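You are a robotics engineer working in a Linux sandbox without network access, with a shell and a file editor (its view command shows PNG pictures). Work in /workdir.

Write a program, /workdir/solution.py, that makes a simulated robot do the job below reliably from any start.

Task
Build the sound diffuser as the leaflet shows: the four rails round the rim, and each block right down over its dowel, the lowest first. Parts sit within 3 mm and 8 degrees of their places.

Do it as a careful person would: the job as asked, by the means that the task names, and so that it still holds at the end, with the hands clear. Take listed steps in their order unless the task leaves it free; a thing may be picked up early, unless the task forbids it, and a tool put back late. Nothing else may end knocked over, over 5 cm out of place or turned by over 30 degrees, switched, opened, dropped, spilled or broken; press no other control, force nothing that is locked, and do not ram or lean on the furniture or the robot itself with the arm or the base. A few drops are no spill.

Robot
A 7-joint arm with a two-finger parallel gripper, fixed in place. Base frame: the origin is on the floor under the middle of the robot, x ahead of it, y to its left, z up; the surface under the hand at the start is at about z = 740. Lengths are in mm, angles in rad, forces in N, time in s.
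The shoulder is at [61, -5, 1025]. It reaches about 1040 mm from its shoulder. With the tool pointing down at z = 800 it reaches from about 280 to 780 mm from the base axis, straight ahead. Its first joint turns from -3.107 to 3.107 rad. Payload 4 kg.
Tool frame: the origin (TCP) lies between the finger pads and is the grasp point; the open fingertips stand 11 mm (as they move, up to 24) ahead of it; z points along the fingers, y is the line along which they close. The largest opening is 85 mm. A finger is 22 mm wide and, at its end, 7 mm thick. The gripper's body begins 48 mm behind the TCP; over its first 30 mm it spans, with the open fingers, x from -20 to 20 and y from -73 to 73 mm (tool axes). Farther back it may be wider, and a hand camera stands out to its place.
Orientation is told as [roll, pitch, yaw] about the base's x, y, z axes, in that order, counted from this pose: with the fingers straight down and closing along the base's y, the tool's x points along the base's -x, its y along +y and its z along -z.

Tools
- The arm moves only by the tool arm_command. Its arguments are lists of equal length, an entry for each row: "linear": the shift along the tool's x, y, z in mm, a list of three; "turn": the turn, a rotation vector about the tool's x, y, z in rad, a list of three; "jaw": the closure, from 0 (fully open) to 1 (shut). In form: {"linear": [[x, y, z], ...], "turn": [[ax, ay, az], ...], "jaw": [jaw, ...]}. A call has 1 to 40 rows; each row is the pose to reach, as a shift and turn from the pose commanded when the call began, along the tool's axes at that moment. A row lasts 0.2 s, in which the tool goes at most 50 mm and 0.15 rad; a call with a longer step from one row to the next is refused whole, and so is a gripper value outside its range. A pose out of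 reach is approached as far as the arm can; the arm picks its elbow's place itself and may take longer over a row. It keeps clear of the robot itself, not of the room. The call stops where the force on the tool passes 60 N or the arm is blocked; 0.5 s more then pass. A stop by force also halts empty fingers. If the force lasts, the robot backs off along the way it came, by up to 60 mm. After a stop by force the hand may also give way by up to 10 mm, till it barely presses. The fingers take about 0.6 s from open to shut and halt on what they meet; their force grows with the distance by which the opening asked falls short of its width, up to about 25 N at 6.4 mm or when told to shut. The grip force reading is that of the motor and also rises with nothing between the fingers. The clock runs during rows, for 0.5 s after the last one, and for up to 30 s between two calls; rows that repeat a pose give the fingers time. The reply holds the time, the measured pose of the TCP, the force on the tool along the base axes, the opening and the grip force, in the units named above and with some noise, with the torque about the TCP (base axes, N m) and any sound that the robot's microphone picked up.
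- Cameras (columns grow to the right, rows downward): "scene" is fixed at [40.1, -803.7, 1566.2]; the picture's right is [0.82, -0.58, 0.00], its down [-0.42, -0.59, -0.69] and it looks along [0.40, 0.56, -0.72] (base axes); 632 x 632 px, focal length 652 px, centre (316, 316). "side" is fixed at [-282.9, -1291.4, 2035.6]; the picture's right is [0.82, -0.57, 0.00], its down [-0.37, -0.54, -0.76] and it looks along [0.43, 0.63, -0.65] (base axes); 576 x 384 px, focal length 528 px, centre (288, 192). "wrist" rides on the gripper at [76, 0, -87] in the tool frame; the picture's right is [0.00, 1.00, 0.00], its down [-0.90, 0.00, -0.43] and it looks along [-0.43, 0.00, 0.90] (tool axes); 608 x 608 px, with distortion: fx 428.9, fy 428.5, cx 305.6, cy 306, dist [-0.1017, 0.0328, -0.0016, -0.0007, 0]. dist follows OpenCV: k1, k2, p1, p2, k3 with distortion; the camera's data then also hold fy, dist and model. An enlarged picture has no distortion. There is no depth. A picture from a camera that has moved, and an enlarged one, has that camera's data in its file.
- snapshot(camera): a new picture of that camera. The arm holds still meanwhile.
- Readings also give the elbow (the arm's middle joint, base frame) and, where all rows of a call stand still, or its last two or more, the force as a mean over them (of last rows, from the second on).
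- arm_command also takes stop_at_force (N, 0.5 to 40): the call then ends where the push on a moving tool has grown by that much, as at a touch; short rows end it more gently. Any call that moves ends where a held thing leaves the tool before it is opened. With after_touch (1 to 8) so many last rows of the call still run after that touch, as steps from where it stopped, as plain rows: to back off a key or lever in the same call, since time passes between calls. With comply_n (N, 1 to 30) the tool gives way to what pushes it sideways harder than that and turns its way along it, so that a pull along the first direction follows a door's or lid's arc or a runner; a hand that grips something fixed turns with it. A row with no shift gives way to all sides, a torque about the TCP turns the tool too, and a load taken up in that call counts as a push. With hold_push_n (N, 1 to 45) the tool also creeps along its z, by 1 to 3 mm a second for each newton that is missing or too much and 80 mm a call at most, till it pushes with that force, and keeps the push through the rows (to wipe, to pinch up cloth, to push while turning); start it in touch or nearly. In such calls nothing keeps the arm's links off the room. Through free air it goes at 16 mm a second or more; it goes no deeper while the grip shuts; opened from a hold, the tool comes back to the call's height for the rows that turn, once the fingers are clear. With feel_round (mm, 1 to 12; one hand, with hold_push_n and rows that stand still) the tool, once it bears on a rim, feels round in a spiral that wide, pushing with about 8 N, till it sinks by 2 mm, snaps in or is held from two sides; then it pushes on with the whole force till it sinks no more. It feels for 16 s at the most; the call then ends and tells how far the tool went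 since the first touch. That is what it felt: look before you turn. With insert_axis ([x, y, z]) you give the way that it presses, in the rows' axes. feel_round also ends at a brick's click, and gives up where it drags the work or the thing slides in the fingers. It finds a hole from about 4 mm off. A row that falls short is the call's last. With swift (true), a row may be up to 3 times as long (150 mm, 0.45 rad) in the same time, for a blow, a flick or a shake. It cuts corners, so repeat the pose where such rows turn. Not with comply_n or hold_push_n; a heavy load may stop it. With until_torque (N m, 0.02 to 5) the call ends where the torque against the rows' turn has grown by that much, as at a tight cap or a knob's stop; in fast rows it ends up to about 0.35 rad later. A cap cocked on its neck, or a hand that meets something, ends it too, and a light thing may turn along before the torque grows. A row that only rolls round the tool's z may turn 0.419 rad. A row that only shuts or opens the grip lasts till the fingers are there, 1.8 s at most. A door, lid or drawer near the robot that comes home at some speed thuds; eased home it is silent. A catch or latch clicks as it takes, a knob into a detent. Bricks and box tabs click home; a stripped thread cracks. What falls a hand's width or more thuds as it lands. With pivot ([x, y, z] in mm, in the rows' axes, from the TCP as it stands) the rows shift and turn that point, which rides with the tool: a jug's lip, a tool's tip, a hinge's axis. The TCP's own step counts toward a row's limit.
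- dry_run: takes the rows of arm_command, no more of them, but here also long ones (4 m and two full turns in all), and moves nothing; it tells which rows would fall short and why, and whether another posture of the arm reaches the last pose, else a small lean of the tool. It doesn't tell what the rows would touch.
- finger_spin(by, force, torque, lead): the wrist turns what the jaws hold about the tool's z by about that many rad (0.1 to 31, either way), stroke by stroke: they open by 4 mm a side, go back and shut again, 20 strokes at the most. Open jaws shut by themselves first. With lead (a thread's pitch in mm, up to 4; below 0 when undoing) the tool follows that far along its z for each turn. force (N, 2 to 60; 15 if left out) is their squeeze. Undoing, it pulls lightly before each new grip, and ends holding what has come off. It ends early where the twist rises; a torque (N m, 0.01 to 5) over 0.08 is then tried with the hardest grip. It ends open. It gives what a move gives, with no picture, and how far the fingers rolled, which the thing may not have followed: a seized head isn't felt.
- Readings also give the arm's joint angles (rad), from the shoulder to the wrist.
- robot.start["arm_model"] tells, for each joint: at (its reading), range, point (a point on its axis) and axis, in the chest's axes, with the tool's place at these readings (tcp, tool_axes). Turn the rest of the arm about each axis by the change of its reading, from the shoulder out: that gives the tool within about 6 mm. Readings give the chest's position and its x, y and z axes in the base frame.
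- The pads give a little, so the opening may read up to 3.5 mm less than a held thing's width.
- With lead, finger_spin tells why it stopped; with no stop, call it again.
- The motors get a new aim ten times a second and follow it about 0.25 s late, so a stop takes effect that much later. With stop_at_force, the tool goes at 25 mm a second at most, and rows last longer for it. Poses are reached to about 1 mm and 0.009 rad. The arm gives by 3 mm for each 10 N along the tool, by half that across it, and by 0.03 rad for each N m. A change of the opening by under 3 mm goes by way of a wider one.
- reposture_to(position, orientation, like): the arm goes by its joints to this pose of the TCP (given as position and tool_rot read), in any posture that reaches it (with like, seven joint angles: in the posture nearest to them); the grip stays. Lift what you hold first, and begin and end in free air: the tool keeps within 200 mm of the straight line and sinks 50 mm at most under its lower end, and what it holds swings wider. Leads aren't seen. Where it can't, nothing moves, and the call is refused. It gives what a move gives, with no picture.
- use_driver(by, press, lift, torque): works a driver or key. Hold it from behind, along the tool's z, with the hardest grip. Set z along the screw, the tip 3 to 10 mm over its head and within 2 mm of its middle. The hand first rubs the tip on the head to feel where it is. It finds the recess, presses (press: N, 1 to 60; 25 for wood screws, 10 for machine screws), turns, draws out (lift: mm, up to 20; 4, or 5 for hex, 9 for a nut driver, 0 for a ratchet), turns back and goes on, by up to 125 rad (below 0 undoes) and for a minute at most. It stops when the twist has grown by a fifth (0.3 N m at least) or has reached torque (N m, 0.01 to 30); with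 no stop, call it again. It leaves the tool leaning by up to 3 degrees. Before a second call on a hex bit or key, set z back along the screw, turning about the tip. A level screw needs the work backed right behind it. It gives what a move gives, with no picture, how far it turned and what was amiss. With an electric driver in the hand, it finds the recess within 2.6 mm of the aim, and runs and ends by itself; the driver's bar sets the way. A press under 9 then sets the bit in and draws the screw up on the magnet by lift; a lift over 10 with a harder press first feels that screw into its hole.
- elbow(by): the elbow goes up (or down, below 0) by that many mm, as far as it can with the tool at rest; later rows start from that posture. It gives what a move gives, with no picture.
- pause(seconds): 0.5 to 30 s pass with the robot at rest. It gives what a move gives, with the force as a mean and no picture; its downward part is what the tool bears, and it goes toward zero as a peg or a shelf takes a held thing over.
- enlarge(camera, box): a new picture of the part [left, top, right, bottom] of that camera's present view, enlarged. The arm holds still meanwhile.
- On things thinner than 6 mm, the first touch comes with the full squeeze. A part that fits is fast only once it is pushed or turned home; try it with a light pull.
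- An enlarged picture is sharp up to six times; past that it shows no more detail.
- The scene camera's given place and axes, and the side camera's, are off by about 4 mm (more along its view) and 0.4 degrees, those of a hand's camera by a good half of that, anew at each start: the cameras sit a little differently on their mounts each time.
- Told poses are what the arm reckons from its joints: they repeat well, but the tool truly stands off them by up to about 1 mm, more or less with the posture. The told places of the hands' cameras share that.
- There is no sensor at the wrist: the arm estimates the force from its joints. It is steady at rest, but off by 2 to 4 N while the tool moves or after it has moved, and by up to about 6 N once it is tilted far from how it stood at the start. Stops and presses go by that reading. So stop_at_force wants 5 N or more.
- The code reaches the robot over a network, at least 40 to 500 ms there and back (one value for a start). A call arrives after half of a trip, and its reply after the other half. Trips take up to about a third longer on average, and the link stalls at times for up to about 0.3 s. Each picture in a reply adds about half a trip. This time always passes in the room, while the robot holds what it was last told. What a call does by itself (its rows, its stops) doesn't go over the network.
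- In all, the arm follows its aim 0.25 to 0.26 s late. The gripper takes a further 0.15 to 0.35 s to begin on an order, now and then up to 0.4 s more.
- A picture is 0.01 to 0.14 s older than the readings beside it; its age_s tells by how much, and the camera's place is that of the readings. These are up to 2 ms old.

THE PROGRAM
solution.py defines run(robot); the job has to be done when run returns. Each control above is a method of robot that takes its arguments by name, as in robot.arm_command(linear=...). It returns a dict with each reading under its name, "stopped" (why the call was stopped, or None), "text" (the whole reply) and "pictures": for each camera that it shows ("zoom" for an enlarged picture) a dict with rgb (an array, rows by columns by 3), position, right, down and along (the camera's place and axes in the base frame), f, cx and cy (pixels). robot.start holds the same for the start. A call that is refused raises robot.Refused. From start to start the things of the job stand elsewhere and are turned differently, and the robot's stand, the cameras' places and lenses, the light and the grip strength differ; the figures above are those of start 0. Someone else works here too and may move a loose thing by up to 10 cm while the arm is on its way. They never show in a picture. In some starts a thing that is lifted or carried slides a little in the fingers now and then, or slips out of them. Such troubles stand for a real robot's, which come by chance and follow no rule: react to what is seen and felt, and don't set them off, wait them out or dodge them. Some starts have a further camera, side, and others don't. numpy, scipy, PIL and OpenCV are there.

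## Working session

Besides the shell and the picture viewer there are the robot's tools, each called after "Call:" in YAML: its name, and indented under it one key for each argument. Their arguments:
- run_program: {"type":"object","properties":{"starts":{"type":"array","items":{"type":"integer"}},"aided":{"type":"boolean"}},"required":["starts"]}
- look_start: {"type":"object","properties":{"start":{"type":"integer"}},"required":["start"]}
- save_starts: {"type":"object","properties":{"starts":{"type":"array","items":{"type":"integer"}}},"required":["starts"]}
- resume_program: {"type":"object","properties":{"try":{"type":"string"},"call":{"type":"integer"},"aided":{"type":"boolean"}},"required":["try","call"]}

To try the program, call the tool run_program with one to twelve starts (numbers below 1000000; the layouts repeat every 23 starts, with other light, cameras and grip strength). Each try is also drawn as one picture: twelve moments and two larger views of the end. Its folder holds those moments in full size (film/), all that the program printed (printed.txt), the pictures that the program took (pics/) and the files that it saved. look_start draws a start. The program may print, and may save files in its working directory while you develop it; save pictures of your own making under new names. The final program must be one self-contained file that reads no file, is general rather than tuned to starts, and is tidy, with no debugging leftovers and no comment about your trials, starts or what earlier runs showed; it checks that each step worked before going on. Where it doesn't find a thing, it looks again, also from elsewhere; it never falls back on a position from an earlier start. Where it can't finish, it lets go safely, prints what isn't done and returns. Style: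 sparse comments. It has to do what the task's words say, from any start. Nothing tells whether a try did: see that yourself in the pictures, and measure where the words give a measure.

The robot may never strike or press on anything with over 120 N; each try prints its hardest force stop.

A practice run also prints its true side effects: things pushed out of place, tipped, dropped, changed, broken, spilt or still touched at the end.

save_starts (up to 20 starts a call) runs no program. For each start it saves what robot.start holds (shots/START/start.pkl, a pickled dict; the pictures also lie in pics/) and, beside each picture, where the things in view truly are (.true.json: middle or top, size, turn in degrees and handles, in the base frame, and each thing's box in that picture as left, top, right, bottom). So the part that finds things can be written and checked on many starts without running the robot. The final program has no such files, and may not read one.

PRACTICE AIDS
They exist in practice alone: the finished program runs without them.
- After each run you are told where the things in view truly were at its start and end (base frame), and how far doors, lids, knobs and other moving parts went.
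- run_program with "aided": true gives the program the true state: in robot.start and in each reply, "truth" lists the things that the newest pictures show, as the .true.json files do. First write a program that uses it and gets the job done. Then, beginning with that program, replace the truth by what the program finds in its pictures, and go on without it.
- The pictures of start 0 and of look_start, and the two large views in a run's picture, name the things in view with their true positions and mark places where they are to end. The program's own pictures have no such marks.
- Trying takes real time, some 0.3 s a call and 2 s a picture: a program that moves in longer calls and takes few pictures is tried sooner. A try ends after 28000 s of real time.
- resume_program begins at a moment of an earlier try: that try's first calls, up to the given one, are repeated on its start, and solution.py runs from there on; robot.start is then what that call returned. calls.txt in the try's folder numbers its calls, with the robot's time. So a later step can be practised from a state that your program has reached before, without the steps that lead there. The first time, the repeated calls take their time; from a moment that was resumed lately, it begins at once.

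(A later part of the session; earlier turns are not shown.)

```bash
cd /workdir; cat dev/lib.py dev/t7.py dev/show.py dev/t16.py
```

```text
import glob, pickle, json, time, sys
def trace(*a,**k): pass
def keep(*a,**k): pass
for _f in sorted(glob.glob('/workdir/dev/p[0-9]_*.py')): exec(compile(open(_f).read(),_f,'exec'))
from PIL import Image
np.set_printoptions(suppress=True,precision=2,linewidth=160)
def draw(view,boxes,col=(0,255,0),im=None,k=1):
    if im is None: im=cv2.resize(view.rgb.astype(np.uint8),None,fx=k,fy=k,interpolation=cv2.INTER_CUBIC)
    for b in boxes:
        C=b.corners()
        for i in range(8):
            for j in range(i):
                if (Box.SIGNS[i]!=Box.SIGNS[j]).sum()==1:
                    P=C[i]+np.linspace(0,1,9)[:,None]*(C[j]-C[i])
                    P=P[view.pose.into(P)[:,2]>10]
                    if len(P)>1: cv2.polylines(im,[np.int32(((view.project(P)+.5)*k-.5)*4)],False,col,1,cv2.LINE_AA,2)
    return im
def sheet(ims,out,cols=3,size=None):
    size=size or ims[0].shape[0]
    ims=[cv2.resize(np.ascontiguousarray(i),(size,size),interpolation=cv2.INTER_AREA) for i in ims]
    while len(ims)%cols: ims.append(ims[0]*0)
    Image.fromarray(np.vstack([np.hstack(ims[i:i+cols]) for i in range(0,len(ims),cols)])).save(out)
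def truth(s): return json.load(open(f'/workdir/shots/{s%23}/pics/000_scene.true.json'))['things']
def logview(l,mount=Pose()):
    return View(l[2],mount,l[5] if 'wrist' in l[1] else None)
def unflat(f):
    if f is None: return None
    b=Box(Pose(f[0],f[1]),2*f[2],f[3]); b.quality=f[4]; return b
def rundir(s,n=None):
    return sorted(glob.glob(f'/workdir/runs/{n or "*"}_start{s}'))[-1]
def kept(d):
    out=[]
    with open(d+'/kept.pkl','rb') as f:
        while True:
            try: out.append(pickle.load(f))
            except EOFError: return out
def restore(st,cls=None):
    cls=cls or globals().get('Job',Bench)
    b=cls.__new__(cls); b.arm=Arm.__new__(Arm); b.arm.width=st['width']; b.arm.pose=b.arm.aim=Pose(*st['pose'])
    b.mount=Pose(*st['mount']); b.grey=st['grey']; b.board=unflat(st['board']); b.leaflet=unflat(st['leaflet']); b.held=unflat(st['held'])
    b.loose=[unflat(x) for x in st['loose']]; b.seated={k:unflat(v) for k,v in st['seated'].items()}
    v=None
    if st['picture'] is not None:
        pic=dict(st['picture'],rgb=cv2.imdecode(st['picture']['rgb'],-1))
        v=View(pic,b.mount,st['width'],b.things()+([b.held.moved(b.arm.pose)] if b.held else []),b.grey)
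    return b,v
COL=dict(rail=(200,160,80),white=(255,255,255),orange=(255,120,0),teal=(0,160,160),brown=(120,50,20),board=(40,40,40))
def plan_view(boxes,extra=(),size=420,circles=(724,)):
    k=size/1400; im=np.full((size,size,3),150,np.uint8)
    f=lambda P: np.int32(np.c_[(500-P[:,1])*k,(1150-P[:,0])*k]*4)
    for r in circles: cv2.circle(im,tuple(int(x) for x in f(SHOULDER[None])[0]//4),int(r*k),(100,100,255),1)
    for b in boxes: cv2.fillConvexPoly(im,cv2.convexHull(f(b.corners())),COL.get(b.kind,(220,220,200)),cv2.LINE_AA,2)
    for b in extra: cv2.polylines(im,[cv2.convexHull(f(b.corners()))],True,(255,0,0),1,cv2.LINE_AA,2)
    return im
def layout(s,cls=None):
    L=[unflat(x) for x in pickle.load(open('/workdir/dev/layouts.pkl','rb'))[s]]
    cls=cls or globals().get('Job',Bench)
    b=cls.__new__(cls); b.arm=Arm.__new__(Arm); b.arm.width=85; b.arm.pose=b.arm.aim=from_ring([450,0,1000,3,0,0])
    b.leaflet,b.board,b.loose,b.seated,b.held=L[0],L[1],L[2:],{},None
    return b
exec(open('/workdir/dev/lib.py').read())
class Sim(Job):
    def take(self,g):
        self.g=g; self.loose.remove(g.part); self.held=g.held
        tilt=np.degrees(np.arccos(min(1,-g.pose.R[2,2])))
        if tilt>20 or g.cost>4.5: self.notes.append(f'{g.part.kind[0]}{tilt:.0f}/{g.held.p[0]:.0f}/c{g.cost:.1f}')
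        self.check(g.pose,hand_boxes(85)); self.arm.aim=raised(g.pose,hand_boxes(g.width)+[g.held],self.skyline())
        return True
    def check(self,goal,body):
        try: route(raised(self.arm.aim,body,self.skyline()),raised(goal,body,self.skyline()),body,self.skyline(),self.sheets())
        except Trouble: self.notes.append('NOROUTE%s%s'%(to_ring(self.arm.aim),to_ring(goal)))
        self.arm.aim=goal
    def seat(self):
        c,q,pose=min(self.seats(self.held),key=lambda x:x[0]); self.check(pose,hand_boxes(self.g.width)+[self.held])
        self.seated[self.held.kind,q]=place_on(self.board,self.held.kind,q); self.held=None
    def set_down(self,steps,origin=None):
        spot=self.free_spot(self.held,steps,origin); self.check(spot.pose@self.held.pose.inverse(),hand_boxes(self.g.width)+[self.held])
        self.notes.append(f'[move {spot.kind} {radius(origin.p):.0f}>{radius(spot.p):.0f} room {clearance([spot],self.things()):.0f} s{steps_to_upright(spot)}]'); self.loose.append(spot); self.held=None
    def pull(self,rail,way,result):
        self.check(way[0],hand_boxes(85)); self.arm.aim=way[-1]
        self.notes.append(f'[PULL {radius(rail.p):.0f}>{radius(result.p):.0f} d{norm(rail.p-result.p):.0f} a{np.degrees(wrap(rail.pose.yaw-result.pose.yaw)):.0f} tilt{np.degrees(np.arccos(-way[0].R[2,2])):.0f}]'); rail.pose=result.pose
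def prep(s):
    b=layout(s,Sim); b.notes=[]
    if s==15: b.leaflet=leaflet_box(650,-650,-.78)
    b.outline=cv2.convexHull(np.float32(np.vstack([box.corners() for box in b.things(but=b.leaflet)])[:, :2]))
    return b
def play(b):
    try:
      for kind in STEPS:
        for _ in range(12):
            if not any(p.kind==kind for p in b.loose): break
            b.next_move(kind)()
        else: b.notes.append('LOOP')
    except Trouble as e: b.notes.append('TROUBLE '+str(e))
if __name__=='__main__':
  for s in [int(a) for a in sys.argv[1:]]:
    b=prep(s); t=time.time(); play(b)
    print(s,round(time.time()-t),*b.notes,flush=True)
exec(open('/workdir/dev/lib.py').read())
# show.py start run idx... : picture with the model known at the NEXT picture's time (held, seated, board)
d=rundir(sys.argv[1],sys.argv[2] if sys.argv[2]!='-' else None); K=kept(d); ims=[]
raw='raw' in sys.argv
for i in [int(a) for a in sys.argv[3:] if a.lstrip('-').isdigit()]:
    b,v=restore(K[i]); n,_=restore(dict(K[min(i+1,len(K)-1)] if i>=0 else K[i],picture=None))
    im=v.rgb.astype(np.uint8).copy()
    if not raw:
        im=draw(v,n.loose+n.assembly(),(0,255,0),im)
        h=n.held if (n.held and b.held) else b.held
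        if h: im=draw(v,[h.moved(v.tool)],(255,0,255),im)
    cv2.putText(im,str(i),(5,25),0,.8,(255,255,0),2); ims.append(im)
sheet(ims,'/workdir/view/m1.png',3 if len(ims)!=4 else 2,608 if len(ims)<=6 else 480)
exec(open('/workdir/dev/lib.py').read())
import re
s=int(sys.argv[1]); d=rundir(s,sys.argv[2]); K=kept(d)
def trace(*a): print(i,*a,end=' ')
pic=None; todo=[]; key=None
for l in open(d+'/trace.txt'):
    w=l.split()
    if len(w)>2 and w[1]=='picture': pic=int(w[2])
    if len(w)>2 and w[1]=='seat': key=(w[2],int(w[3]))
    if len(w)>2 and w[1]=='board': todo.append((pic,key,l.split('[')[0].split()[2]))
good=None
for i,key,old in todo:
    b,v=restore(K[i])
    n,_=restore(dict(K[i+1],picture=None))
    if b.held and n.held: b.held=n.held
    if good: b.board=good
    b.seated={k:place_on(b.board,*k) for k in b.seated}
    pl=place_on(b.board,*key)
    if not b.held: b.loose.append(pl)
    t=time.time()
    try: b.sight_board(v,pl.p)
    except Trouble: print('TROUBLE',end=' ')
    good=b.board
    print(key,'old',old,'diff',place_on(n.board,*key).p-place_on(b.board,*key).p,'%.1fs'%(time.time()-t))
```

```bash
cd /workdir; grep -n "take\|seat \|TROUBLE" runs/013_start0/trace.txt | head -60; awk '/take white/{c++} c==2' runs/013_start0/trace.txt | cut -c1-230 | head -50
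```

```text
40:  114 take rail [542.99 257.79 751.  ] ring [569.85   0.47 770.32   2.69   0.     0.  ] held [-25.     0.    19.32] open 36.0 1.4
52:  144 seat rail 3 [520.77  -0.2  790.44   5.01  -0.    -0.  ]
72:  181 take rail [603.44 344.5  751.  ] ring [665.95   0.55 770.32   2.7    0.     0.  ] held [-25.     0.    19.32] open 36.0 1.4
84:  208 seat rail 2 [520.73  -0.48 790.62   3.72  -0.    -0.  ]
134:  300 take rail [ 474.23 -505.57  751.  ] ring [636.7   -0.91 770.32   0.84   0.     0.  ] held [-25.     0.    19.32] open 36.0 1.4
147:  326 seat rail 1 [375.36  -0.54 790.     2.21   0.     0.  ]
168:  377 take rail [ 535.72 -616.74  751.  ] ring [774.63  -0.92 772.47   4.22   0.55  -0.29] held [-5.23  0.   22.65] open 36.0 5.0
190:  446 take rail [594.59 323.78 751.  ] ring [642.92   0.52 770.32   2.38   0.     0.  ] held [-25.     0.    19.32] open 36.0 1.4
203:  470 seat rail 0 [424.09  -0.11 790.53   3.36   0.    -0.  ]
223:  515 take white [451.03  40.33 752.5 ] ring [393.1    0.1  769.34   2.38   0.     0.  ] held [ 0.    0.   16.84] open 50.0 0.5
235:  539 seat white 0 [473.79  -0.3  789.02   3.55  -0.    -0.  ]
255:  573 take white [ 363.59 -391.44  752.5 ] ring [495.37  -0.91 769.34   3.87   0.     0.  ] held [ 0.    0.   16.84] open 50.0 0.5
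267:  603 seat white 3 [457.84  -0.41 789.07   2.08   0.    -0.  ]
287:  642 take white [ 429.64 -381.49  752.5 ] ring [531.2   -0.8  769.34   3.67   0.     0.  ] held [ 0.    0.   16.84] open 50.0 0.5
299:  672 seat white 1 [427.72  -0.26 789.04   5.08   0.    -0.  ]
329:  728 take white [ 530.77 -314.37  752.5 ] ring [566.09  -0.59 769.34   2.49   0.     0.  ] held [ 0.    0.   16.84] open 50.0 0.5
343:  753 seat white 2 [411.48  -0.37 789.32   0.48  -0.    -0.  ]
364:  803 take orange [391.73  81.04 765.  ] ring [341.49   0.24 794.34   2.76   0.     0.  ] held [ 0.    0.   29.34] open 50.0 0.5
377:  825 seat orange 3 [488.65  -0.37 814.53   2.05   0.    -0.01]
397:  851 take orange [465.18 120.28 765.  ] ring [422.66   0.29 794.34   1.69   0.     0.  ] held [ 0.    0.   29.34] open 50.0 0.5
409:  871 seat orange 0 [460.77  -0.24 814.45   5.05   0.    -0.  ]
429:  906 take orange [540.14 155.5  765.  ] ring [504.7    0.31 794.34   1.39   0.     0.  ] held [ 0.    0.   29.34] open 50.0 0.5
443:  928 seat orange 2 [427.95  -0.45 814.38   2.12  -0.    -0.  ]
464:  963 take orange [ 629.76 -170.03  765.  ] ring [594.59  -0.29 794.34   3.56   0.     0.  ] held [ 0.    0.   29.34] open 50.0 0.5
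477:  983 seat orange 1 [395.3   -0.29 814.29   5.11   0.    -0.  ]
497: 1009 take teal [522.86  50.63 777.5 ] ring [465.62   0.11 815.34   2.31   0.     0.  ] held [ 0.    0.   37.84] open 50.0 0.0
510: 1028 seat teal 3 [536.28  -0.4  835.52   2.07   0.    -0.  ]
530: 1064 take teal [629.29 195.07 777.5 ] ring [601.78   0.33 815.34   1.78   0.     0.  ] held [ 0.    0.   37.84] open 50.0 0.0
542: 1080 seat teal 0 [484.24  -0.14 835.24   4.96   0.     0.  ]
562: 1118 take teal [ 676.99 -336.62  777.5 ] ring [701.2   -0.5  815.24   2.84  -0.04  -0.11] held [-2.81 -0.   37.67] open 50.0 0.6
574: 1138 seat teal 2 [418.25  -0.56 835.17   2.23  -0.1   -0.08]
594: 1178 take teal [ 640.56 -453.52  777.5 ] ring [734.65  -0.66 814.89   2.19  -0.2   -0.14] held [-5.81  0.   37.11] open 50.0 1.2
607: 1199 seat teal 1 [351.12  -0.25 835.     5.07   0.24   0.09]
628: 1246 take brown [598.2   26.88 790.  ] ring [538.87   0.05 840.34   2.43   0.     0.  ] held [ 0.    0.   50.34] open 50.0 0.0
640: 1271 seat brown 0 [506.25  -0.28 860.74   3.52   0.    -0.  ]
661: 1315 take brown [651.48 100.5  790.  ] ring [599.96   0.17 840.34   1.6    0.     0.  ] held [ 0.    0.   50.34] open 50.0 0.0
672: 1335 seat brown 3 [475.61  -0.47 859.99   2.15  -0.    -0.  ]
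693: 1381 take brown [ 631.18 -262.07  790.  ] ring [628.43  -0.43 840.34   3.36   0.     0.  ] held [ 0.    0.   50.34] open 50.0 0.0
704: 1404 seat brown 1 [416.4   -0.19 860.49   5.     0.    -0.  ]
770: 1586 TROUBLE the brown part does not go down
783: 1626 take brown [ 381.97 -408.34  790.  ] ring [520.    -0.9  840.34   3.93   0.     0.  ] held [ 0.    0.   50.34] open 50.0 0.0
797: 1654 seat brown 1 [418.19  -0.19 860.69   5.01   0.     0.  ]
818: 1704 take brown [ 727.9  -439.74  790.  ] ring [794.28  -0.59 838.58   3.82   0.31  -0.39] held [-17.26   0.    45.93] open 50.0 2.5
840: 1756 take brown [ 413.74 -381.14  790.  ] ring [520.    -0.82 840.34   2.36   0.     0.  ] held [ 0.    0.   50.34] open 50.0 0.0
853: 1776 seat brown 2 [381.88  -0.42 860.82   5.24  -0.    -0.  ]
  573 take white [ 363.59 -391.44  752.5 ] ring [495.37  -0.91 769.34   3.87   0.     0.  ] held [ 0.    0.   16.84] open 50.0 0.5
  575   move 333.1 3 [ 511.28 -142.54  876.59] miss [ 0.12 -0.46 -1.39] [ 1.03  3.8  -0.95] F [0.4 0.5 0.8] 84.8 0.1 [-0.4  0.6 -0.2  1.7  0.1  0.9  0.3] {} 
  578   move 335.9 10 [ 363.59 -391.44  876.43] miss [-0.59 -0.86 -0.83] [ 1.59 -2.34  0.22] F [ 0.  -1.2  0. ] 84.8 0.1 [-1.   0.6 -0.1  1.6  0.   0.9  0.7] {} 
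  580 picture 54
  580 part 0.97
  582   move 338.1 3 [ 363.17 -392.06  875.84] miss [ 0.03  0.06 -0.14] [ 1.34 -1.96  1.18] F [ 0.3 -1.8 -0.5] 49.9 0.0 [-1.   0.6 -0.1  1.6  0.   0.9  0.7] {} 
  585   move 342.0 11 [ 363.65 -391.8   798.09] miss [ 0.75  0.4  -0.19] [ 1.6  -2.33 -0.17] F [-0.3 -0.9  0.4] 49.9 0.0 [-1.   0.7 -0.1  1.7  0.1  0.8  0.7] {'stop_at_force': 7.0} 
  587 picture 55
  587 part 0.96
  592   move 345.0 9 [ 363.72 -391.46  769.34] miss [ 0.88  0.16 -0.14] [ 1.59 -2.34  3.73] F [-0.9 -0.3  0.4] 49.9 0.1 [-0.9  0.8 -0.1  1.7  0.1  0.7  0.7] {'stop_at_force': 7.0} 
  597   move 346.6 3 [ 364.03 -391.41  769.29] miss [0.57 0.11 0.21] [ 1.34 -1.97  3.14] F [-1.  -0.6  0.4] 33.9 25.5 [-0.9  0.8 -0.1  1.7  0.1  0.7  0.7] {} 
  603   move 348.2 5 [ 364.2  -391.37  794.36] miss [-0.1   0.37 -0.16] [ 1.13 -1.65  2.64] F [-2.8  0.7  0.8] 33.9 24.8 [-1.   0.7 -0.1  1.7  0.1  0.7  0.7] {} 
  603 seat white 3 [457.84  -0.41 789.07   2.08   0.    -0.  ]
  609   move 349.9 5 [ 364.17 -391.26  883.37] miss [-0.07 -0.14 -0.17] [ 0.95 -1.39  2.22] F [-0.5  0.  -0.8] 33.9 25.3 [-1.   0.6 -0.1  1.6  0.   1.   0.7] {} 
  614   move 353.1 13 [ 480.51 -181.06  883.39] miss [-0.41  0.46 -0.69] [0.56 7.74 6.1 ] F [-2.1  0.1 -0.1] 33.9 24.9 [-0.2  0.5  0.2  1.7 -0.1  0.9 -0.9] {} 
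  616 picture 56
  616 held white 0.9 0.9 shift [-0.98 -0.03 -0.2 ] [ 0.03 -0.08 -1.85]
  616 board 0.96 397 shift [0.1  0.42 0.31] [0.78 0.35 0.3 ] spread [0.05 0.04 0.09]
  623   move 356.8 9 [ 480.84 -183.13  822.18] miss [ 0.06 -0.57 -0.08] [-2.78  4.06  1.64] F [-1.  -0.2 -0.4] 33.9 24.6 [-0.3  0.6  0.2  1.8 -0.2  0.7 -0.9] {'stop_at_force': 7.0} 
  625 picture 57
  625 held white 0.94 0.94 shift [-0.02  0.02  0.04] [-0.32 -1.1  -1.07]
  625 board 0.95 313 shift [-0.1   0.04  0.06] [ 0.87  0.47 -0.39] spread [0.04 0.03 0.06]
  625 way [[0.2, -1.5, 28.0], [0.2, -1.5, 23.5], [0.0, 0.0, 15.0], [-0.0, -0.0, -2.5]]
  633   move 362.2 22 [ 480.6  -181.61  786.77] miss [0.2  0.11 2.63] [-0.19  0.25  3.11] F [-2.2 -0.1 10. ] 33.9 24.8 [-0.3  0.7  0.2  1.8 -0.2  0.7 -0.9] {'stop_at_force': 18.0} 
  635 picture 58
  635 held white 0.94 0.94 shift [ 0.02  0.04 -0.  ] [-0.85 -0.99 -0.93]
  635 reached white (0, 0, 0) [-0.36  0.11  0.01] by tool [0.2  0.11 0.13]
  639   move 364.3 3 [ 480.68 -181.57  787.75] miss [0.02 0.17 1.65] [1.83 0.42 2.62] F [-0.1 -0.6  1.5] 40.3 0.0 [-0.3  0.7  0.2  1.8 -0.2  0.7 -0.9] {} 
  641   move 366.2 6 [ 480.68 -181.52  822.95] miss [ 0.22 -0.18 -1.75] [-0.45  0.15  2.2 ] F [1.  0.3 0.2] 40.3 0.0 [-0.3  0.6  0.2  1.8 -0.2  0.7 -0.9] {} 
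  642 picture 59
  642 board 0.96 311 shift [-0.09  0.04 -0.49] [-0.04  0.15  0.22] spread [0.04 0.03 0.06]
  642 seated white [-0.37  0.11 -0.  ] 8 free [-0.22  0.11  0.3 ] [1.   0.96] 0.93
```

```bash
cd /workdir; head -70 runs/013_start0/trace.txt | cut -c1-200; nproc; ls runs/013_start0
```

```text
    1   move 1.0 2 [ 441.32 -120.8  1100.  ] miss [-0.42  0.1   0.1 ] [0. 0. 0.] F [-0.4 -1.  -0.5] 85.1 0.0 [ 0.2  0.2  0.7  1.5 -0.1  1.5 -2.7] {} 
    3   home [-0.28  0.21  0.03  1.45 -0.01  1.49 -2.49]
    6   move 6.5 12 [ 267.33 -406.57 1104.03] miss [ 0.07  0.07 -0.83] [-1.1  -1.67 -0.15] F [ 1.2  1.2 -0.2] 85.1 0.0 [-0.8  0.3  0.4  1.3 -0.1  1.6 -2.5] {} 
    9 picture 0
   11   move 9.0 8 [ 423.53 -275.92 1104.03] miss [-0.23  0.52  0.17] [-0.13 -0.99  1.85] F [-3.3 -0.4 -0.1] 85.1 0.0 [-0.5  0.3  0.2  1.3 -0.1  1.6 -2.5] {} 
   13 picture 1
   16   move 11.5 8 [ 507.35  -90.32 1104.03] miss [ 0.25 -0.18  0.27] [-4.74  1.61 -1.14] F [-3.2  0.5  0.4] 85.1 0.3 [-0.2  0.3  0.   1.2 -0.   1.6 -2.6] {} 
   18 picture 2
   20   move 14.0 8 [ 502.11  113.25 1104.03] miss [-0.41 -0.15  0.27] [-0.05 -2.83  0.85] F [-0.8  1.1 -0.1] 85.1 0.0 [ 0.2  0.3 -0.1  1.3  0.   1.5 -2.7] {} 
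   22 picture 3
   24   move 16.4 7 [ 423.1   276.48 1104.03] miss [0.6  0.32 0.67] [ 1.58  3.68 -3.15] F [ 0.2 -0.3  0.3] 85.1 0.1 [ 0.5  0.4 -0.3  1.2  0.1  1.6 -2.7] {} 
   27 picture 4
   29   move 19.3 10 [ 682.15  192.33 1119.12] miss [-0.05 -0.83 -0.22] [ 0.73 -1.66  2.19] F [-1.3 -0.5  1.6] 85.1 0.0 [ 0.2  0.6 -0.1  0.8  0.1  1.4 -2.7] {} 
   32 picture 5
   35   move 22.0 8 [ 710.38  -32.66 1119.12] miss [-0.28 -0.14 -0.92] [5.16 3.11 0.01] F [-0.9 -0.2  0.9] 85.1 0.0 [-0.1  0.6 -0.1  0.8  0.   1.4 -2.6] {} 
   36 picture 6
   39   move 24.8 9 [ 646.32 -283.36 1119.12] miss [-0.32  0.16  0.68] [ 4.21 -1.29  3.5 ] F [-0.4  1.   0.5] 85.1 0.1 [-0.4  0.6  0.   0.8 -0.   1.4 -2.6] {} 
   42 picture 7
   44   move 27.7 9 [ 489.69 -489.31 1119.12] miss [-0.09  0.11 -0.02] [ 0.02  2.46 -2.8 ] F [-1.1 -0.5  1. ] 85.1 0.0 [-0.8  0.6  0.1  0.8 -0.1  1.4 -2.6] {} 
   47 picture 8
   48 mount [-0.25  2.51 -3.67] [-0.41 -0.15  0.74] board [ 478.21 -144.14  749.92] 0.10485932036201145 0.9032863849765258 4
   53 leaflet [ 805.44 -158.94  870.1 ] 0.638598483812874
   63 stock: gone [] come [('brown', array([ 730., -438.,  790.]), 0.87), ('brown', array([652., 103., 790.]), 0.86), ('brown', array([599.,  29., 790.]), 0.82), ('brown', array([ 633., -259.,  790.])
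   74   move 44.6 14 [ 503.98 -139.77  908.14] miss [ 0.22  0.57 -0.54] [-2.31  1.64  0.92] F [-1.7  0.7  1.5] 85.1 0.0 [-0.3  0.5 -0.   1.7  0.   1.  -2.7] {} 
   77 picture 9
   79   move 47.7 11 [ 482.22 -134.72  986.54] miss [-0.02 -0.68 -0.14] [-2.62 -1.05 -2.08] F [-1.2  0.3 -0.2] 85.1 0.0 [-0.5  0.4 -0.3  1.6  0.1  1.2 -1.8] {} 
   81 picture 10
   84   move 51.0 12 [ 461.43 -124.11  908.14] miss [0.47 0.41 0.56] [ 1.53  1.28 -1.08] F [-0.1 -0.2  0.8] 85.1 0.0 [-0.7  0.5 -0.6  1.8  0.3  1.  -0.9] {} 
   87 picture 11
   88   elbow [-0.59  0.46 -0.4   1.79  0.21  0.94 -0.78]
   91   move 55.6 12 [ 468.23 -146.44  986.54] miss [-0.23 -0.76 -0.54] [-3.23 -3.82 -0.9 ] F [-0.8 -0.9  1.6] 85.1 0.0 [-0.8  0.4 -0.7  1.6  0.3  1.2  0.3] {} 
   93 picture 12
   95   elbow [-0.7   0.4  -0.5   1.62  0.2   1.18  0.38]
   98   move 60.2 12 [ 471.89 -169.5   908.14] miss [-0.29  0.9  -0.44] [5.57 1.71 4.11] F [-0.7 -0.6  2.3] 85.1 0.0 [-0.9  0.6 -0.7  1.7  0.4  1.   1.3] {} 
  100 picture 13
  101   elbow [-0.64  0.5  -0.36  1.71  0.2   0.97  1.53]
  104   move 64.9 11 [ 485.08 -151.74  986.54] miss [ 0.02 -0.26 -0.04] [-1.34  1.48  3.1 ] F [-1.6 -1.6  1.4] 85.1 0.2 [-0.8  0.5 -0.6  1.5  0.3  1.2  2.4] {} 
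  106 picture 14
  109 mount [-1.63  1.71 -4.16] [ 0.11 -0.97  1.6 ] board [ 477.17 -145.98  749.92] 0.10407223729140018 0.8916112956810631 6
  114 take rail [542.99 257.79 751.  ] ring [569.85   0.47 770.32   2.69   0.     0.  ] held [-25.     0.    19.32] open 36.0 1.4
  120   elbow [-0.65  0.43 -0.44  1.55  0.19  1.2   2.48]
  125   move 78.8 22 [567.98 258.23 864.97] miss [ 0.32 -0.13  0.43] [-1.95 -3.03  0.09] F [-1.9  0.6  1.2] 85.1 0.1 [ 0.5  0.8  0.1  1.3 -0.1  1.1 -0.4] {} 
  128 picture 15
  128 part 0.99
  130   move 81.4 3 [568.25 258.12 865.34] miss [ 0.05 -0.02  0.16] [-0.96 -1.5   1.04] F [-1.9 -0.7  0.5] 36.0 0.1 [ 0.5  0.8  0.1  1.3 -0.1  1.1 -0.4] {} 
  133   move 84.9 10 [567.24 258.06 797.12] miss [0.36 0.04 0.18] [ 2.94  3.06 -1.49] F [-1.7 -1.3  2.3] 36.0 0.0 [ 0.5  0.9  0.1  1.4 -0.1  0.9 -0.4] {'stop_at_force': 7.0} 
  136 picture 16
  136 part 0.98
  139   move 87.8 8 [567.65 258.03 770.32] miss [-0.25  0.27 -0.72] [ 2.94  3.06 -1.23] F [-0.9  0.9  2.2] 36.0 0.0 [ 0.5  0.9  0.1  1.4 -0.1  0.9 -0.4] {'stop_at_force': 7.0} 
  141   move 89.4 3 [567.57 258.12 770.07] miss [-0.17  0.08 -0.27] [ 2.25  2.34 -0.94] F [-1.2 -1.4  0.4] 20.0 24.5 [ 0.5  0.9  0.1  1.4 -0.1  0.9 -0.4] {} 
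  144   move 91.0 5 [567.51 258.15 794.99] miss [0.19 0.25 1.11] [ 1.78  1.86 -0.74] F [-2.4 -0.1 -0.2] 20.0 24.7 [ 0.5  0.9  0.1  1.4 -0.1  0.9 -0.4] {} 
  144 seat rail 3 [520.77  -0.2  790.44   5.01  -0.    -0.  ]
  147   move 92.7 5 [567.57 258.22 884.45] miss [-0.07 -0.12 -0.05] [ 1.48 -0.5  -0.6 ] F [0.6 0.1 1.2] 20.0 25.4 [ 0.5  0.8  0.1  1.3 -0.1  1.1 -0.4] {} 
  155   move 96.5 16 [ 570.9  -100.93  884.47] miss [0.3  0.23 0.43] [-3.08 -2.78  0.74] F [-2.3 -1.1 -0.1] 20.0 24.6 [-0.4  0.7 -0.3  1.5  0.2  1.   1.7] {} 
  157 picture 17
  157 held rail 0.84 0.84 shift [ 0.38 -0.06  0.93] [-0.32 -1.65 -3.72]
  157 board 0.81 232 shift [ 0.17 -0.11 -0.17] [0.01 0.45 0.25] spread [0.06 0.07 0.19]
  164   move 100.7 11 [ 571.27 -101.43  811.24] miss [-0.07 -0.17 -0.24] [-4.71 -3.71  2.21] F [-1.3 -0.6  3.1] 20.0 24.7 [-0.4  0.8 -0.3  1.6  0.3  0.8  1.7] {'stop_at_force': 7.0} 
  165 picture 18
  165 held rail 0.93 0.93 shift [ 0.    0.08 -0.57] [-0.68  2.5   1.52]
  165 board 0.84 112 shift [-0.27 -0.34 -0.07] [ 0.3   0.37 -0.55] spread [0.05 0.06 0.17]
  165 way [[0.0, 0.0, 15.0], [-0.0, -0.0, -2.5]]
  171   move 104.4 14 [ 570.91 -101.74  788.04] miss [0.39 0.04 1.86] [-0.17  2.76 -0.78] F [-1.5 -0.4  6. ] 20.0 24.3 [-0.4  0.8 -0.3  1.6  0.3  0.8  1.6] {'stop_at_force': 18.0} 
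  174 picture 19
  174 held rail 0.95 0.95 shift [-0.01  0.05 -0.28] [-0.37  1.2  -0.29]
  174 reached rail (0, 0, 0) [-0.04  0.17 -0.12] by tool [ 0.39  0.04 -0.64]
  177   move 106.7 3 [ 571.06 -101.72  788.75] miss [0.14 0.02 1.15] [-0.14  2.3  -0.65] F [-0.9 -1.2  1.6] 27.2 0.1 [-0.4  0.8 -0.3  1.6  0.3  0.8  1.7] {} 
  179   move 108.5 6 [ 571.11 -101.72  820.51] miss [-0.31 -0.28 -0.81] [ 0.08 -0.07 -0.54] F [-0.4 -0.4  1.2] 27.2 0.0 [-0.4  0.8 -0.3  1.5  0.3  0.9  1.7] {} 
  181 picture 20
  181 board 0.84 121 shift [0.06 0.04 0.28] [-0.36  0.76  0.26] spread [0.05 0.06 0.16]
2
calls.txt
film
film.png
kept.pkl
pics
printed.txt
solution.py
trace.txt
```

```bash
cd /workdir; grep -n -B8 -A6 "TROUBLE" runs/012_start16/trace.txt | cut -c1-260 | head -70; grep -n "TROUBLE" runs/*/trace.txt | cut -c1-150 | awk -F: '{c[$1]++; if (c[$1]<7) print}'; cat dev/x_ins.py
```

```text
runs/013_start0/trace.txt:770: 1586 TROUBLE the brown part does not go down
runs/013_start39/trace.txt:629: 1321 TROUBLE the teal part does not go down
runs/013_start39/trace.txt:817: 1739 TROUBLE the brown part does not go down
runs/013_start39/trace.txt:909: 1969 TROUBLE the brown part does not go down
runs/013_start39/trace.txt:1001: 2226 TROUBLE the brown part does not go down

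def run(robot):
    a=Arm(robot); a.jaw=1.0
    g=Pose([527.0,82.8,789.5],a.pose.R)
    def say(tag):
        print(tag,a.pose.p-g.p,a.force,a.stopped)
    for dx in (0,0,0,-.7,-1.4,-2.1,.7,1.4):
        a.follow([g.shifted([dx,0,20])]*2,6.0)
        a.follow([g.shifted([dx,0,-2.5])],1.6,8.0); say(dx)
    a.follow([g.shifted([-.7,0,20])]*2,6.0)
    for k in range(13,-4,-2):
        a.follow([g.shifted([-.7,0,k])]*3); say(k)
```

```bash
cd /workdir; grep -n "Trouble\|take \|seat \|held " runs/009_start16/trace.txt | cut -c1-200 | head -70; wc -l runs/009_start16/trace.txt runs/012_start16/trace.txt; tail -5 runs/012_start16/trace.txt | cut -c1-250
```

```text
42:   87 take rail [ 437.6  -475.32  751.  ] ring [628.78  -0.88 770.32   3.65   0.     0.  ] held [-25.    -0.    19.32] open 36.0 1.4
52:  107 seat rail 2 [696.5   -0.1  789.28   4.56  -0.     0.  ]
56:  119 held rail 0.96 shift [ 0.46 -0.02  1.96] [-1.72 -1.78  0.88]
60:  126 held rail 0.96 shift [ 0.02 -0.04 -0.1 ] [-0.88  6.29  1.61]
65:  134 held rail 0.96 shift [-0.02 -0.03  0.38] [0.35 7.59 0.42]
72:  141 take rail [607.9  302.17 751.  ] ring [647.17   0.48 770.32   2.61   0.     0.  ] held [-25.     0.    19.32] open 36.0 1.4
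82:  162 seat rail 1 [625.52  -0.29 789.31   3.18  -0.    -0.  ]
86:  172 held rail 0.92 shift [0.27 0.08 1.55] [ 0.68 10.01 -1.32]
90:  180 held rail 0.96 shift [-0.03 -0.08 -0.42] [ 0.52 -8.3   0.8 ]
95:  190 held rail 0.96 shift [ 0.06 -0.04  0.15] [-0.67  0.11  1.27]
102:  198 take rail [607.57 376.56 751.  ] ring [685.35   0.58 770.32   2.56   0.     0.  ] held [-25.     0.    19.32] open 36.0 1.4
112:  222 seat rail 0 [494.02  -0.17 788.77   1.49   0.    -0.  ]
116:  233 held rail 0.96 shift [-0.19  0.02  5.82] [-11.03  41.07  -0.49]
120:  240 held rail 0.97 shift [ 0.02 -0.08 -0.2 ] [-0.47  1.74  1.44]
125:  252 held rail 0.96 shift [-0.01  0.13 -1.35] [ 2.14 -1.84 -0.86]
149:  305 take rail [ 542.86 -584.34  751.3 ] ring [755.33  -0.89 773.74   4.35   0.47  -0.18] held [-4.31  0.   23.22] open 36.0 4.4
163:  337 held rail 0.94 shift [1.6  0.08 3.05] [ -1.41 -27.09   0.87]
168:  353 take rail [ 495.45 -495.97  751.  ] ring [677.91  -0.82 770.32   3.9    0.     0.  ] held [-25.     0.    19.32] open 36.0 1.4
178:  372 seat rail 3 [629.22   0.02 789.41   2.86   0.    -0.  ]
191:  373 Trouble the hand was held up as it rose
  193 runs/009_start16/trace.txt
  600 runs/012_start16/trace.txt
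  793 total
 1331 picture 160
 1333   elbow [ 0.74  0.69  0.4   1.51 -0.3   0.99 -1.57]
 1335   move 1036.3 8 [ 516.73  251.85 1025.63] miss [ 0.67 -0.25 -0.23] [2.58 1.15 0.46] F [-1.6 -0.4  0.7] 84.8 0.0 [ 0.8  0.6  0.6  1.2 -0.3  1.4 -2.2] {} 
 1337 picture 161
 1338   elbow [ 0.74  0.54  0.43  1.23 -0.22  1.42 -2.27]
```

```bash
cd /workdir; sed -n 108,118p runs/009_start16/trace.txt | cut -c1-330;  sed -n 166,193p runs/009_start16/trace.txt | cut -c1-400; tail -8 runs/009_start16/calls.txt | cut -c1-400; cat runs/009_start16/printed.txt | tail; ls runs/009_start16 runs/009_start16/film
```

```text
  213 picture 28
  216   move 166.6 8 [632.38 376.85 770.32] miss [-0.18  0.15 -0.32] [-2.01  1.99 -2.29] F [1.5 0.5 1. ] 36.5 0.1 [ 0.57  1.18 -0.02  0.72  0.02  1.24 -0.59] {'stop_at_force': 7.0} None
  220   move 169.1 3 [632.32 376.9  770.21] miss [0.48 0.1  0.49] [ 4.34 -5.3   0.08] F [ 0.1 -2.2  3.3] 20.0 28.0 [ 0.57  1.18 -0.02  0.74  0.02  1.22 -0.59] {} None
  222   move 170.8 5 [632.47 376.93 795.36] miss [-0.37  0.47 -0.86] [ 2.64 -1.46  0.06] F [ 0.1 -0.7 -1.3] 20.0 27.5 [ 0.57  1.15 -0.02  0.72  0.02  1.27 -0.59] {} None
  222 seat rail 0 [494.02  -0.17 788.77   1.49   0.    -0.  ]
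  224   move 172.5 5 [632.36 377.07 884.42] miss [ 0.54 -0.17 -1.12] [ 2.22 -1.23  0.05] F [ 0.4  1.2 -1. ] 20.0 27.6 [ 0.57  1.08 -0.02  0.58  0.02  1.48 -0.58] {} None
  231   move 176.8 18 [546.48 -85.99 884.41] miss [-0.18 -0.11 -1.01] [-1.54  6.09 -3.19] F [-2.  -0.5  0.5] 20.0 28.0 [ 0.06  0.61  0.37  1.59 -0.25  0.99 -1.44] {} None
  233 picture 29
  233 held rail 0.96 shift [-0.19  0.02  5.82] [-11.03  41.07  -0.49]
  233 board 0.98 204 shift [-0.15 -0.55  0.13] [-0.48  0.44  1.48] spread [0.07 0.07 0.2 ]
  239   move 181.4 9 [544.93 -87.42 823.67] miss [ 0.07 -0.08  0.93] [-1.93 -1.34 -0.53] F [-1.3 -0.7 -1.3] 20.0 27.8 [-0.    0.68  0.32  1.68 -0.33  0.81 -1.35] {'stop_at_force': 7.0} None
  351   move 267.4 3 [ 484.71 -495.28  772.82] miss [-0.01 -0.02  1.38] [ 1.66  2.47 -1.38] F [ 0.  -2.2  0.8] 27.3 0.1 [-1.28  0.99 -0.39  1.43 -0.26  0.49  1.25] {} None
  353   move 269.8 5 [ 484.71 -495.29  802.65] miss [ 0.49  0.59 -1.65] [ 1.39  2.07 -1.15] F [ 1.1 -2.8 -0.3] 27.3 0.1 [-1.27  0.94 -0.39  1.43 -0.26  0.54  1.22] {} None
  353 take rail [ 495.45 -495.97  751.  ] ring [677.91  -0.82 770.32   3.9    0.     0.  ] held [-25.     0.    19.32] open 36.0 1.4
  354   move 271.9 4 [ 484.86 -495.11  880.24] miss [ 0.14  0.41 -1.74] [-1.49  0.9  -4.47] F [-0.3 -1.8 -0.7] 85.3 0.0 [-1.27  0.82 -0.37  1.39 -0.26  0.68  1.16] {} None
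  356   move 274.0 7 [ 520.4  -497.59  877.92] miss [ 0.1  -0.01 -0.52] [-4.12 -1.73 -3.71] F [-1.8  0.4  1.8] 85.3 0.1 [-0.83  1.05 -0.03  0.66  0.03  1.42  0.75] {} None
  358 picture 41
  360   move 276.5 3 [ 520.43 -497.59  877.75] miss [ 0.07 -0.01 -0.25] [-3.53 -2.45 -1.12] F [-1.1  0.5  1.6] 35.6 0.1 [-0.83  1.05 -0.03  0.67  0.03  1.42  0.75] {} None
  363   move 280.6 12 [ 517.75 -498.49  797.12] miss [ 0.05  0.29 -1.22] [-4.13 -1.72  2.86] F [-1.1 -0.2  0.6] 35.6 0.0 [-0.84  1.12 -0.03  0.79  0.03  1.23  0.75] {'stop_at_force': 7.0} None
  365 picture 42
  368   move 283.7 8 [ 517.46 -498.24  770.32] miss [-0.46  0.54 -0.52] [-4.19 -2.72  3.02] F [-0.7 -0.5  1.8] 35.6 0.1 [-0.84  1.15 -0.03  0.81  0.03  1.18  0.75] {'stop_at_force': 7.0} None
  370   move 285.4 3 [ 517.31 -498.06  770.15] miss [-0.21  0.36 -0.15] [-3.53 -2.27 -5.46] F [-0.2  0.2  2.4] 20.0 28.0 [-0.84  1.15 -0.03  0.81  0.03  1.18  0.74] {} None
  372   move 287.1 5 [ 517.25 -497.96  795.11] miss [0.65 0.16 1.39] [-2.97 -1.91 -4.59] F [-1.1 -1.6  0.7] 18.1 2.9 [-0.84  1.12 -0.03  0.79  0.03  1.23  0.74] {} None
  372 seat rail 3 [629.22   0.02 789.41   2.86   0.    -0.  ]
  373   move 288.2 5 [ 517.44 -497.91  884.49] miss [  0.46  -0.89 -75.99] [-5.78 -5.38 -4.88] F [ 0.7 -0.6  0.3] 0.0 23.2 [-0.84  1.1  -0.03  0.78  0.03  1.25  0.74] {} t: 288.2
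position: [517.9, -498.8, 808.5]
tool_rot: [0.007, 0.007, 3.066]
ft_force: [0.7, -0.6, 0.3]
torque: [-0.06, 0.16, 0.09]
gripper_width: 0.0
finger_force: 23.2
joint angles: [-0.84, 1.103, -0.026, 0.782, 0.026, 1.248, 0.744]
elbow: [306.8, -283.1, 1215.0]
joints allow a turn about the tool's z of: [4.189, -2.618]
chest position: [-0.1, -0.2, 1024.9]
chest axes: [[1.0, 0.0, 0.0001], [0.0, 1.
  373 Trouble the hand was held up as it rose
  375 picture 43
  375 picture 44
131 276.5 s arm_command
132 280.6 s arm_command
133 280.9 s snapshot
134 283.7 s arm_command
135 285.4 s arm_command
136 287.1 s arm_command
137 288.2 s arm_command
138 288.4 s snapshot
Trouble: the hand was held up as it rose
3 seated
runs/009_start16:
calls.txt
film
film.png
kept.pkl
pics
printed.txt
solution.py
trace.txt

runs/009_start16/film:
00_0s.png
01_17s.png
02_31s.png
03_56s.png
04_77s.png
05_97s.png
06_124s.png
07_148s.png
08_177s.png
09_211s.png
10_248s.png
11_289s.png
```

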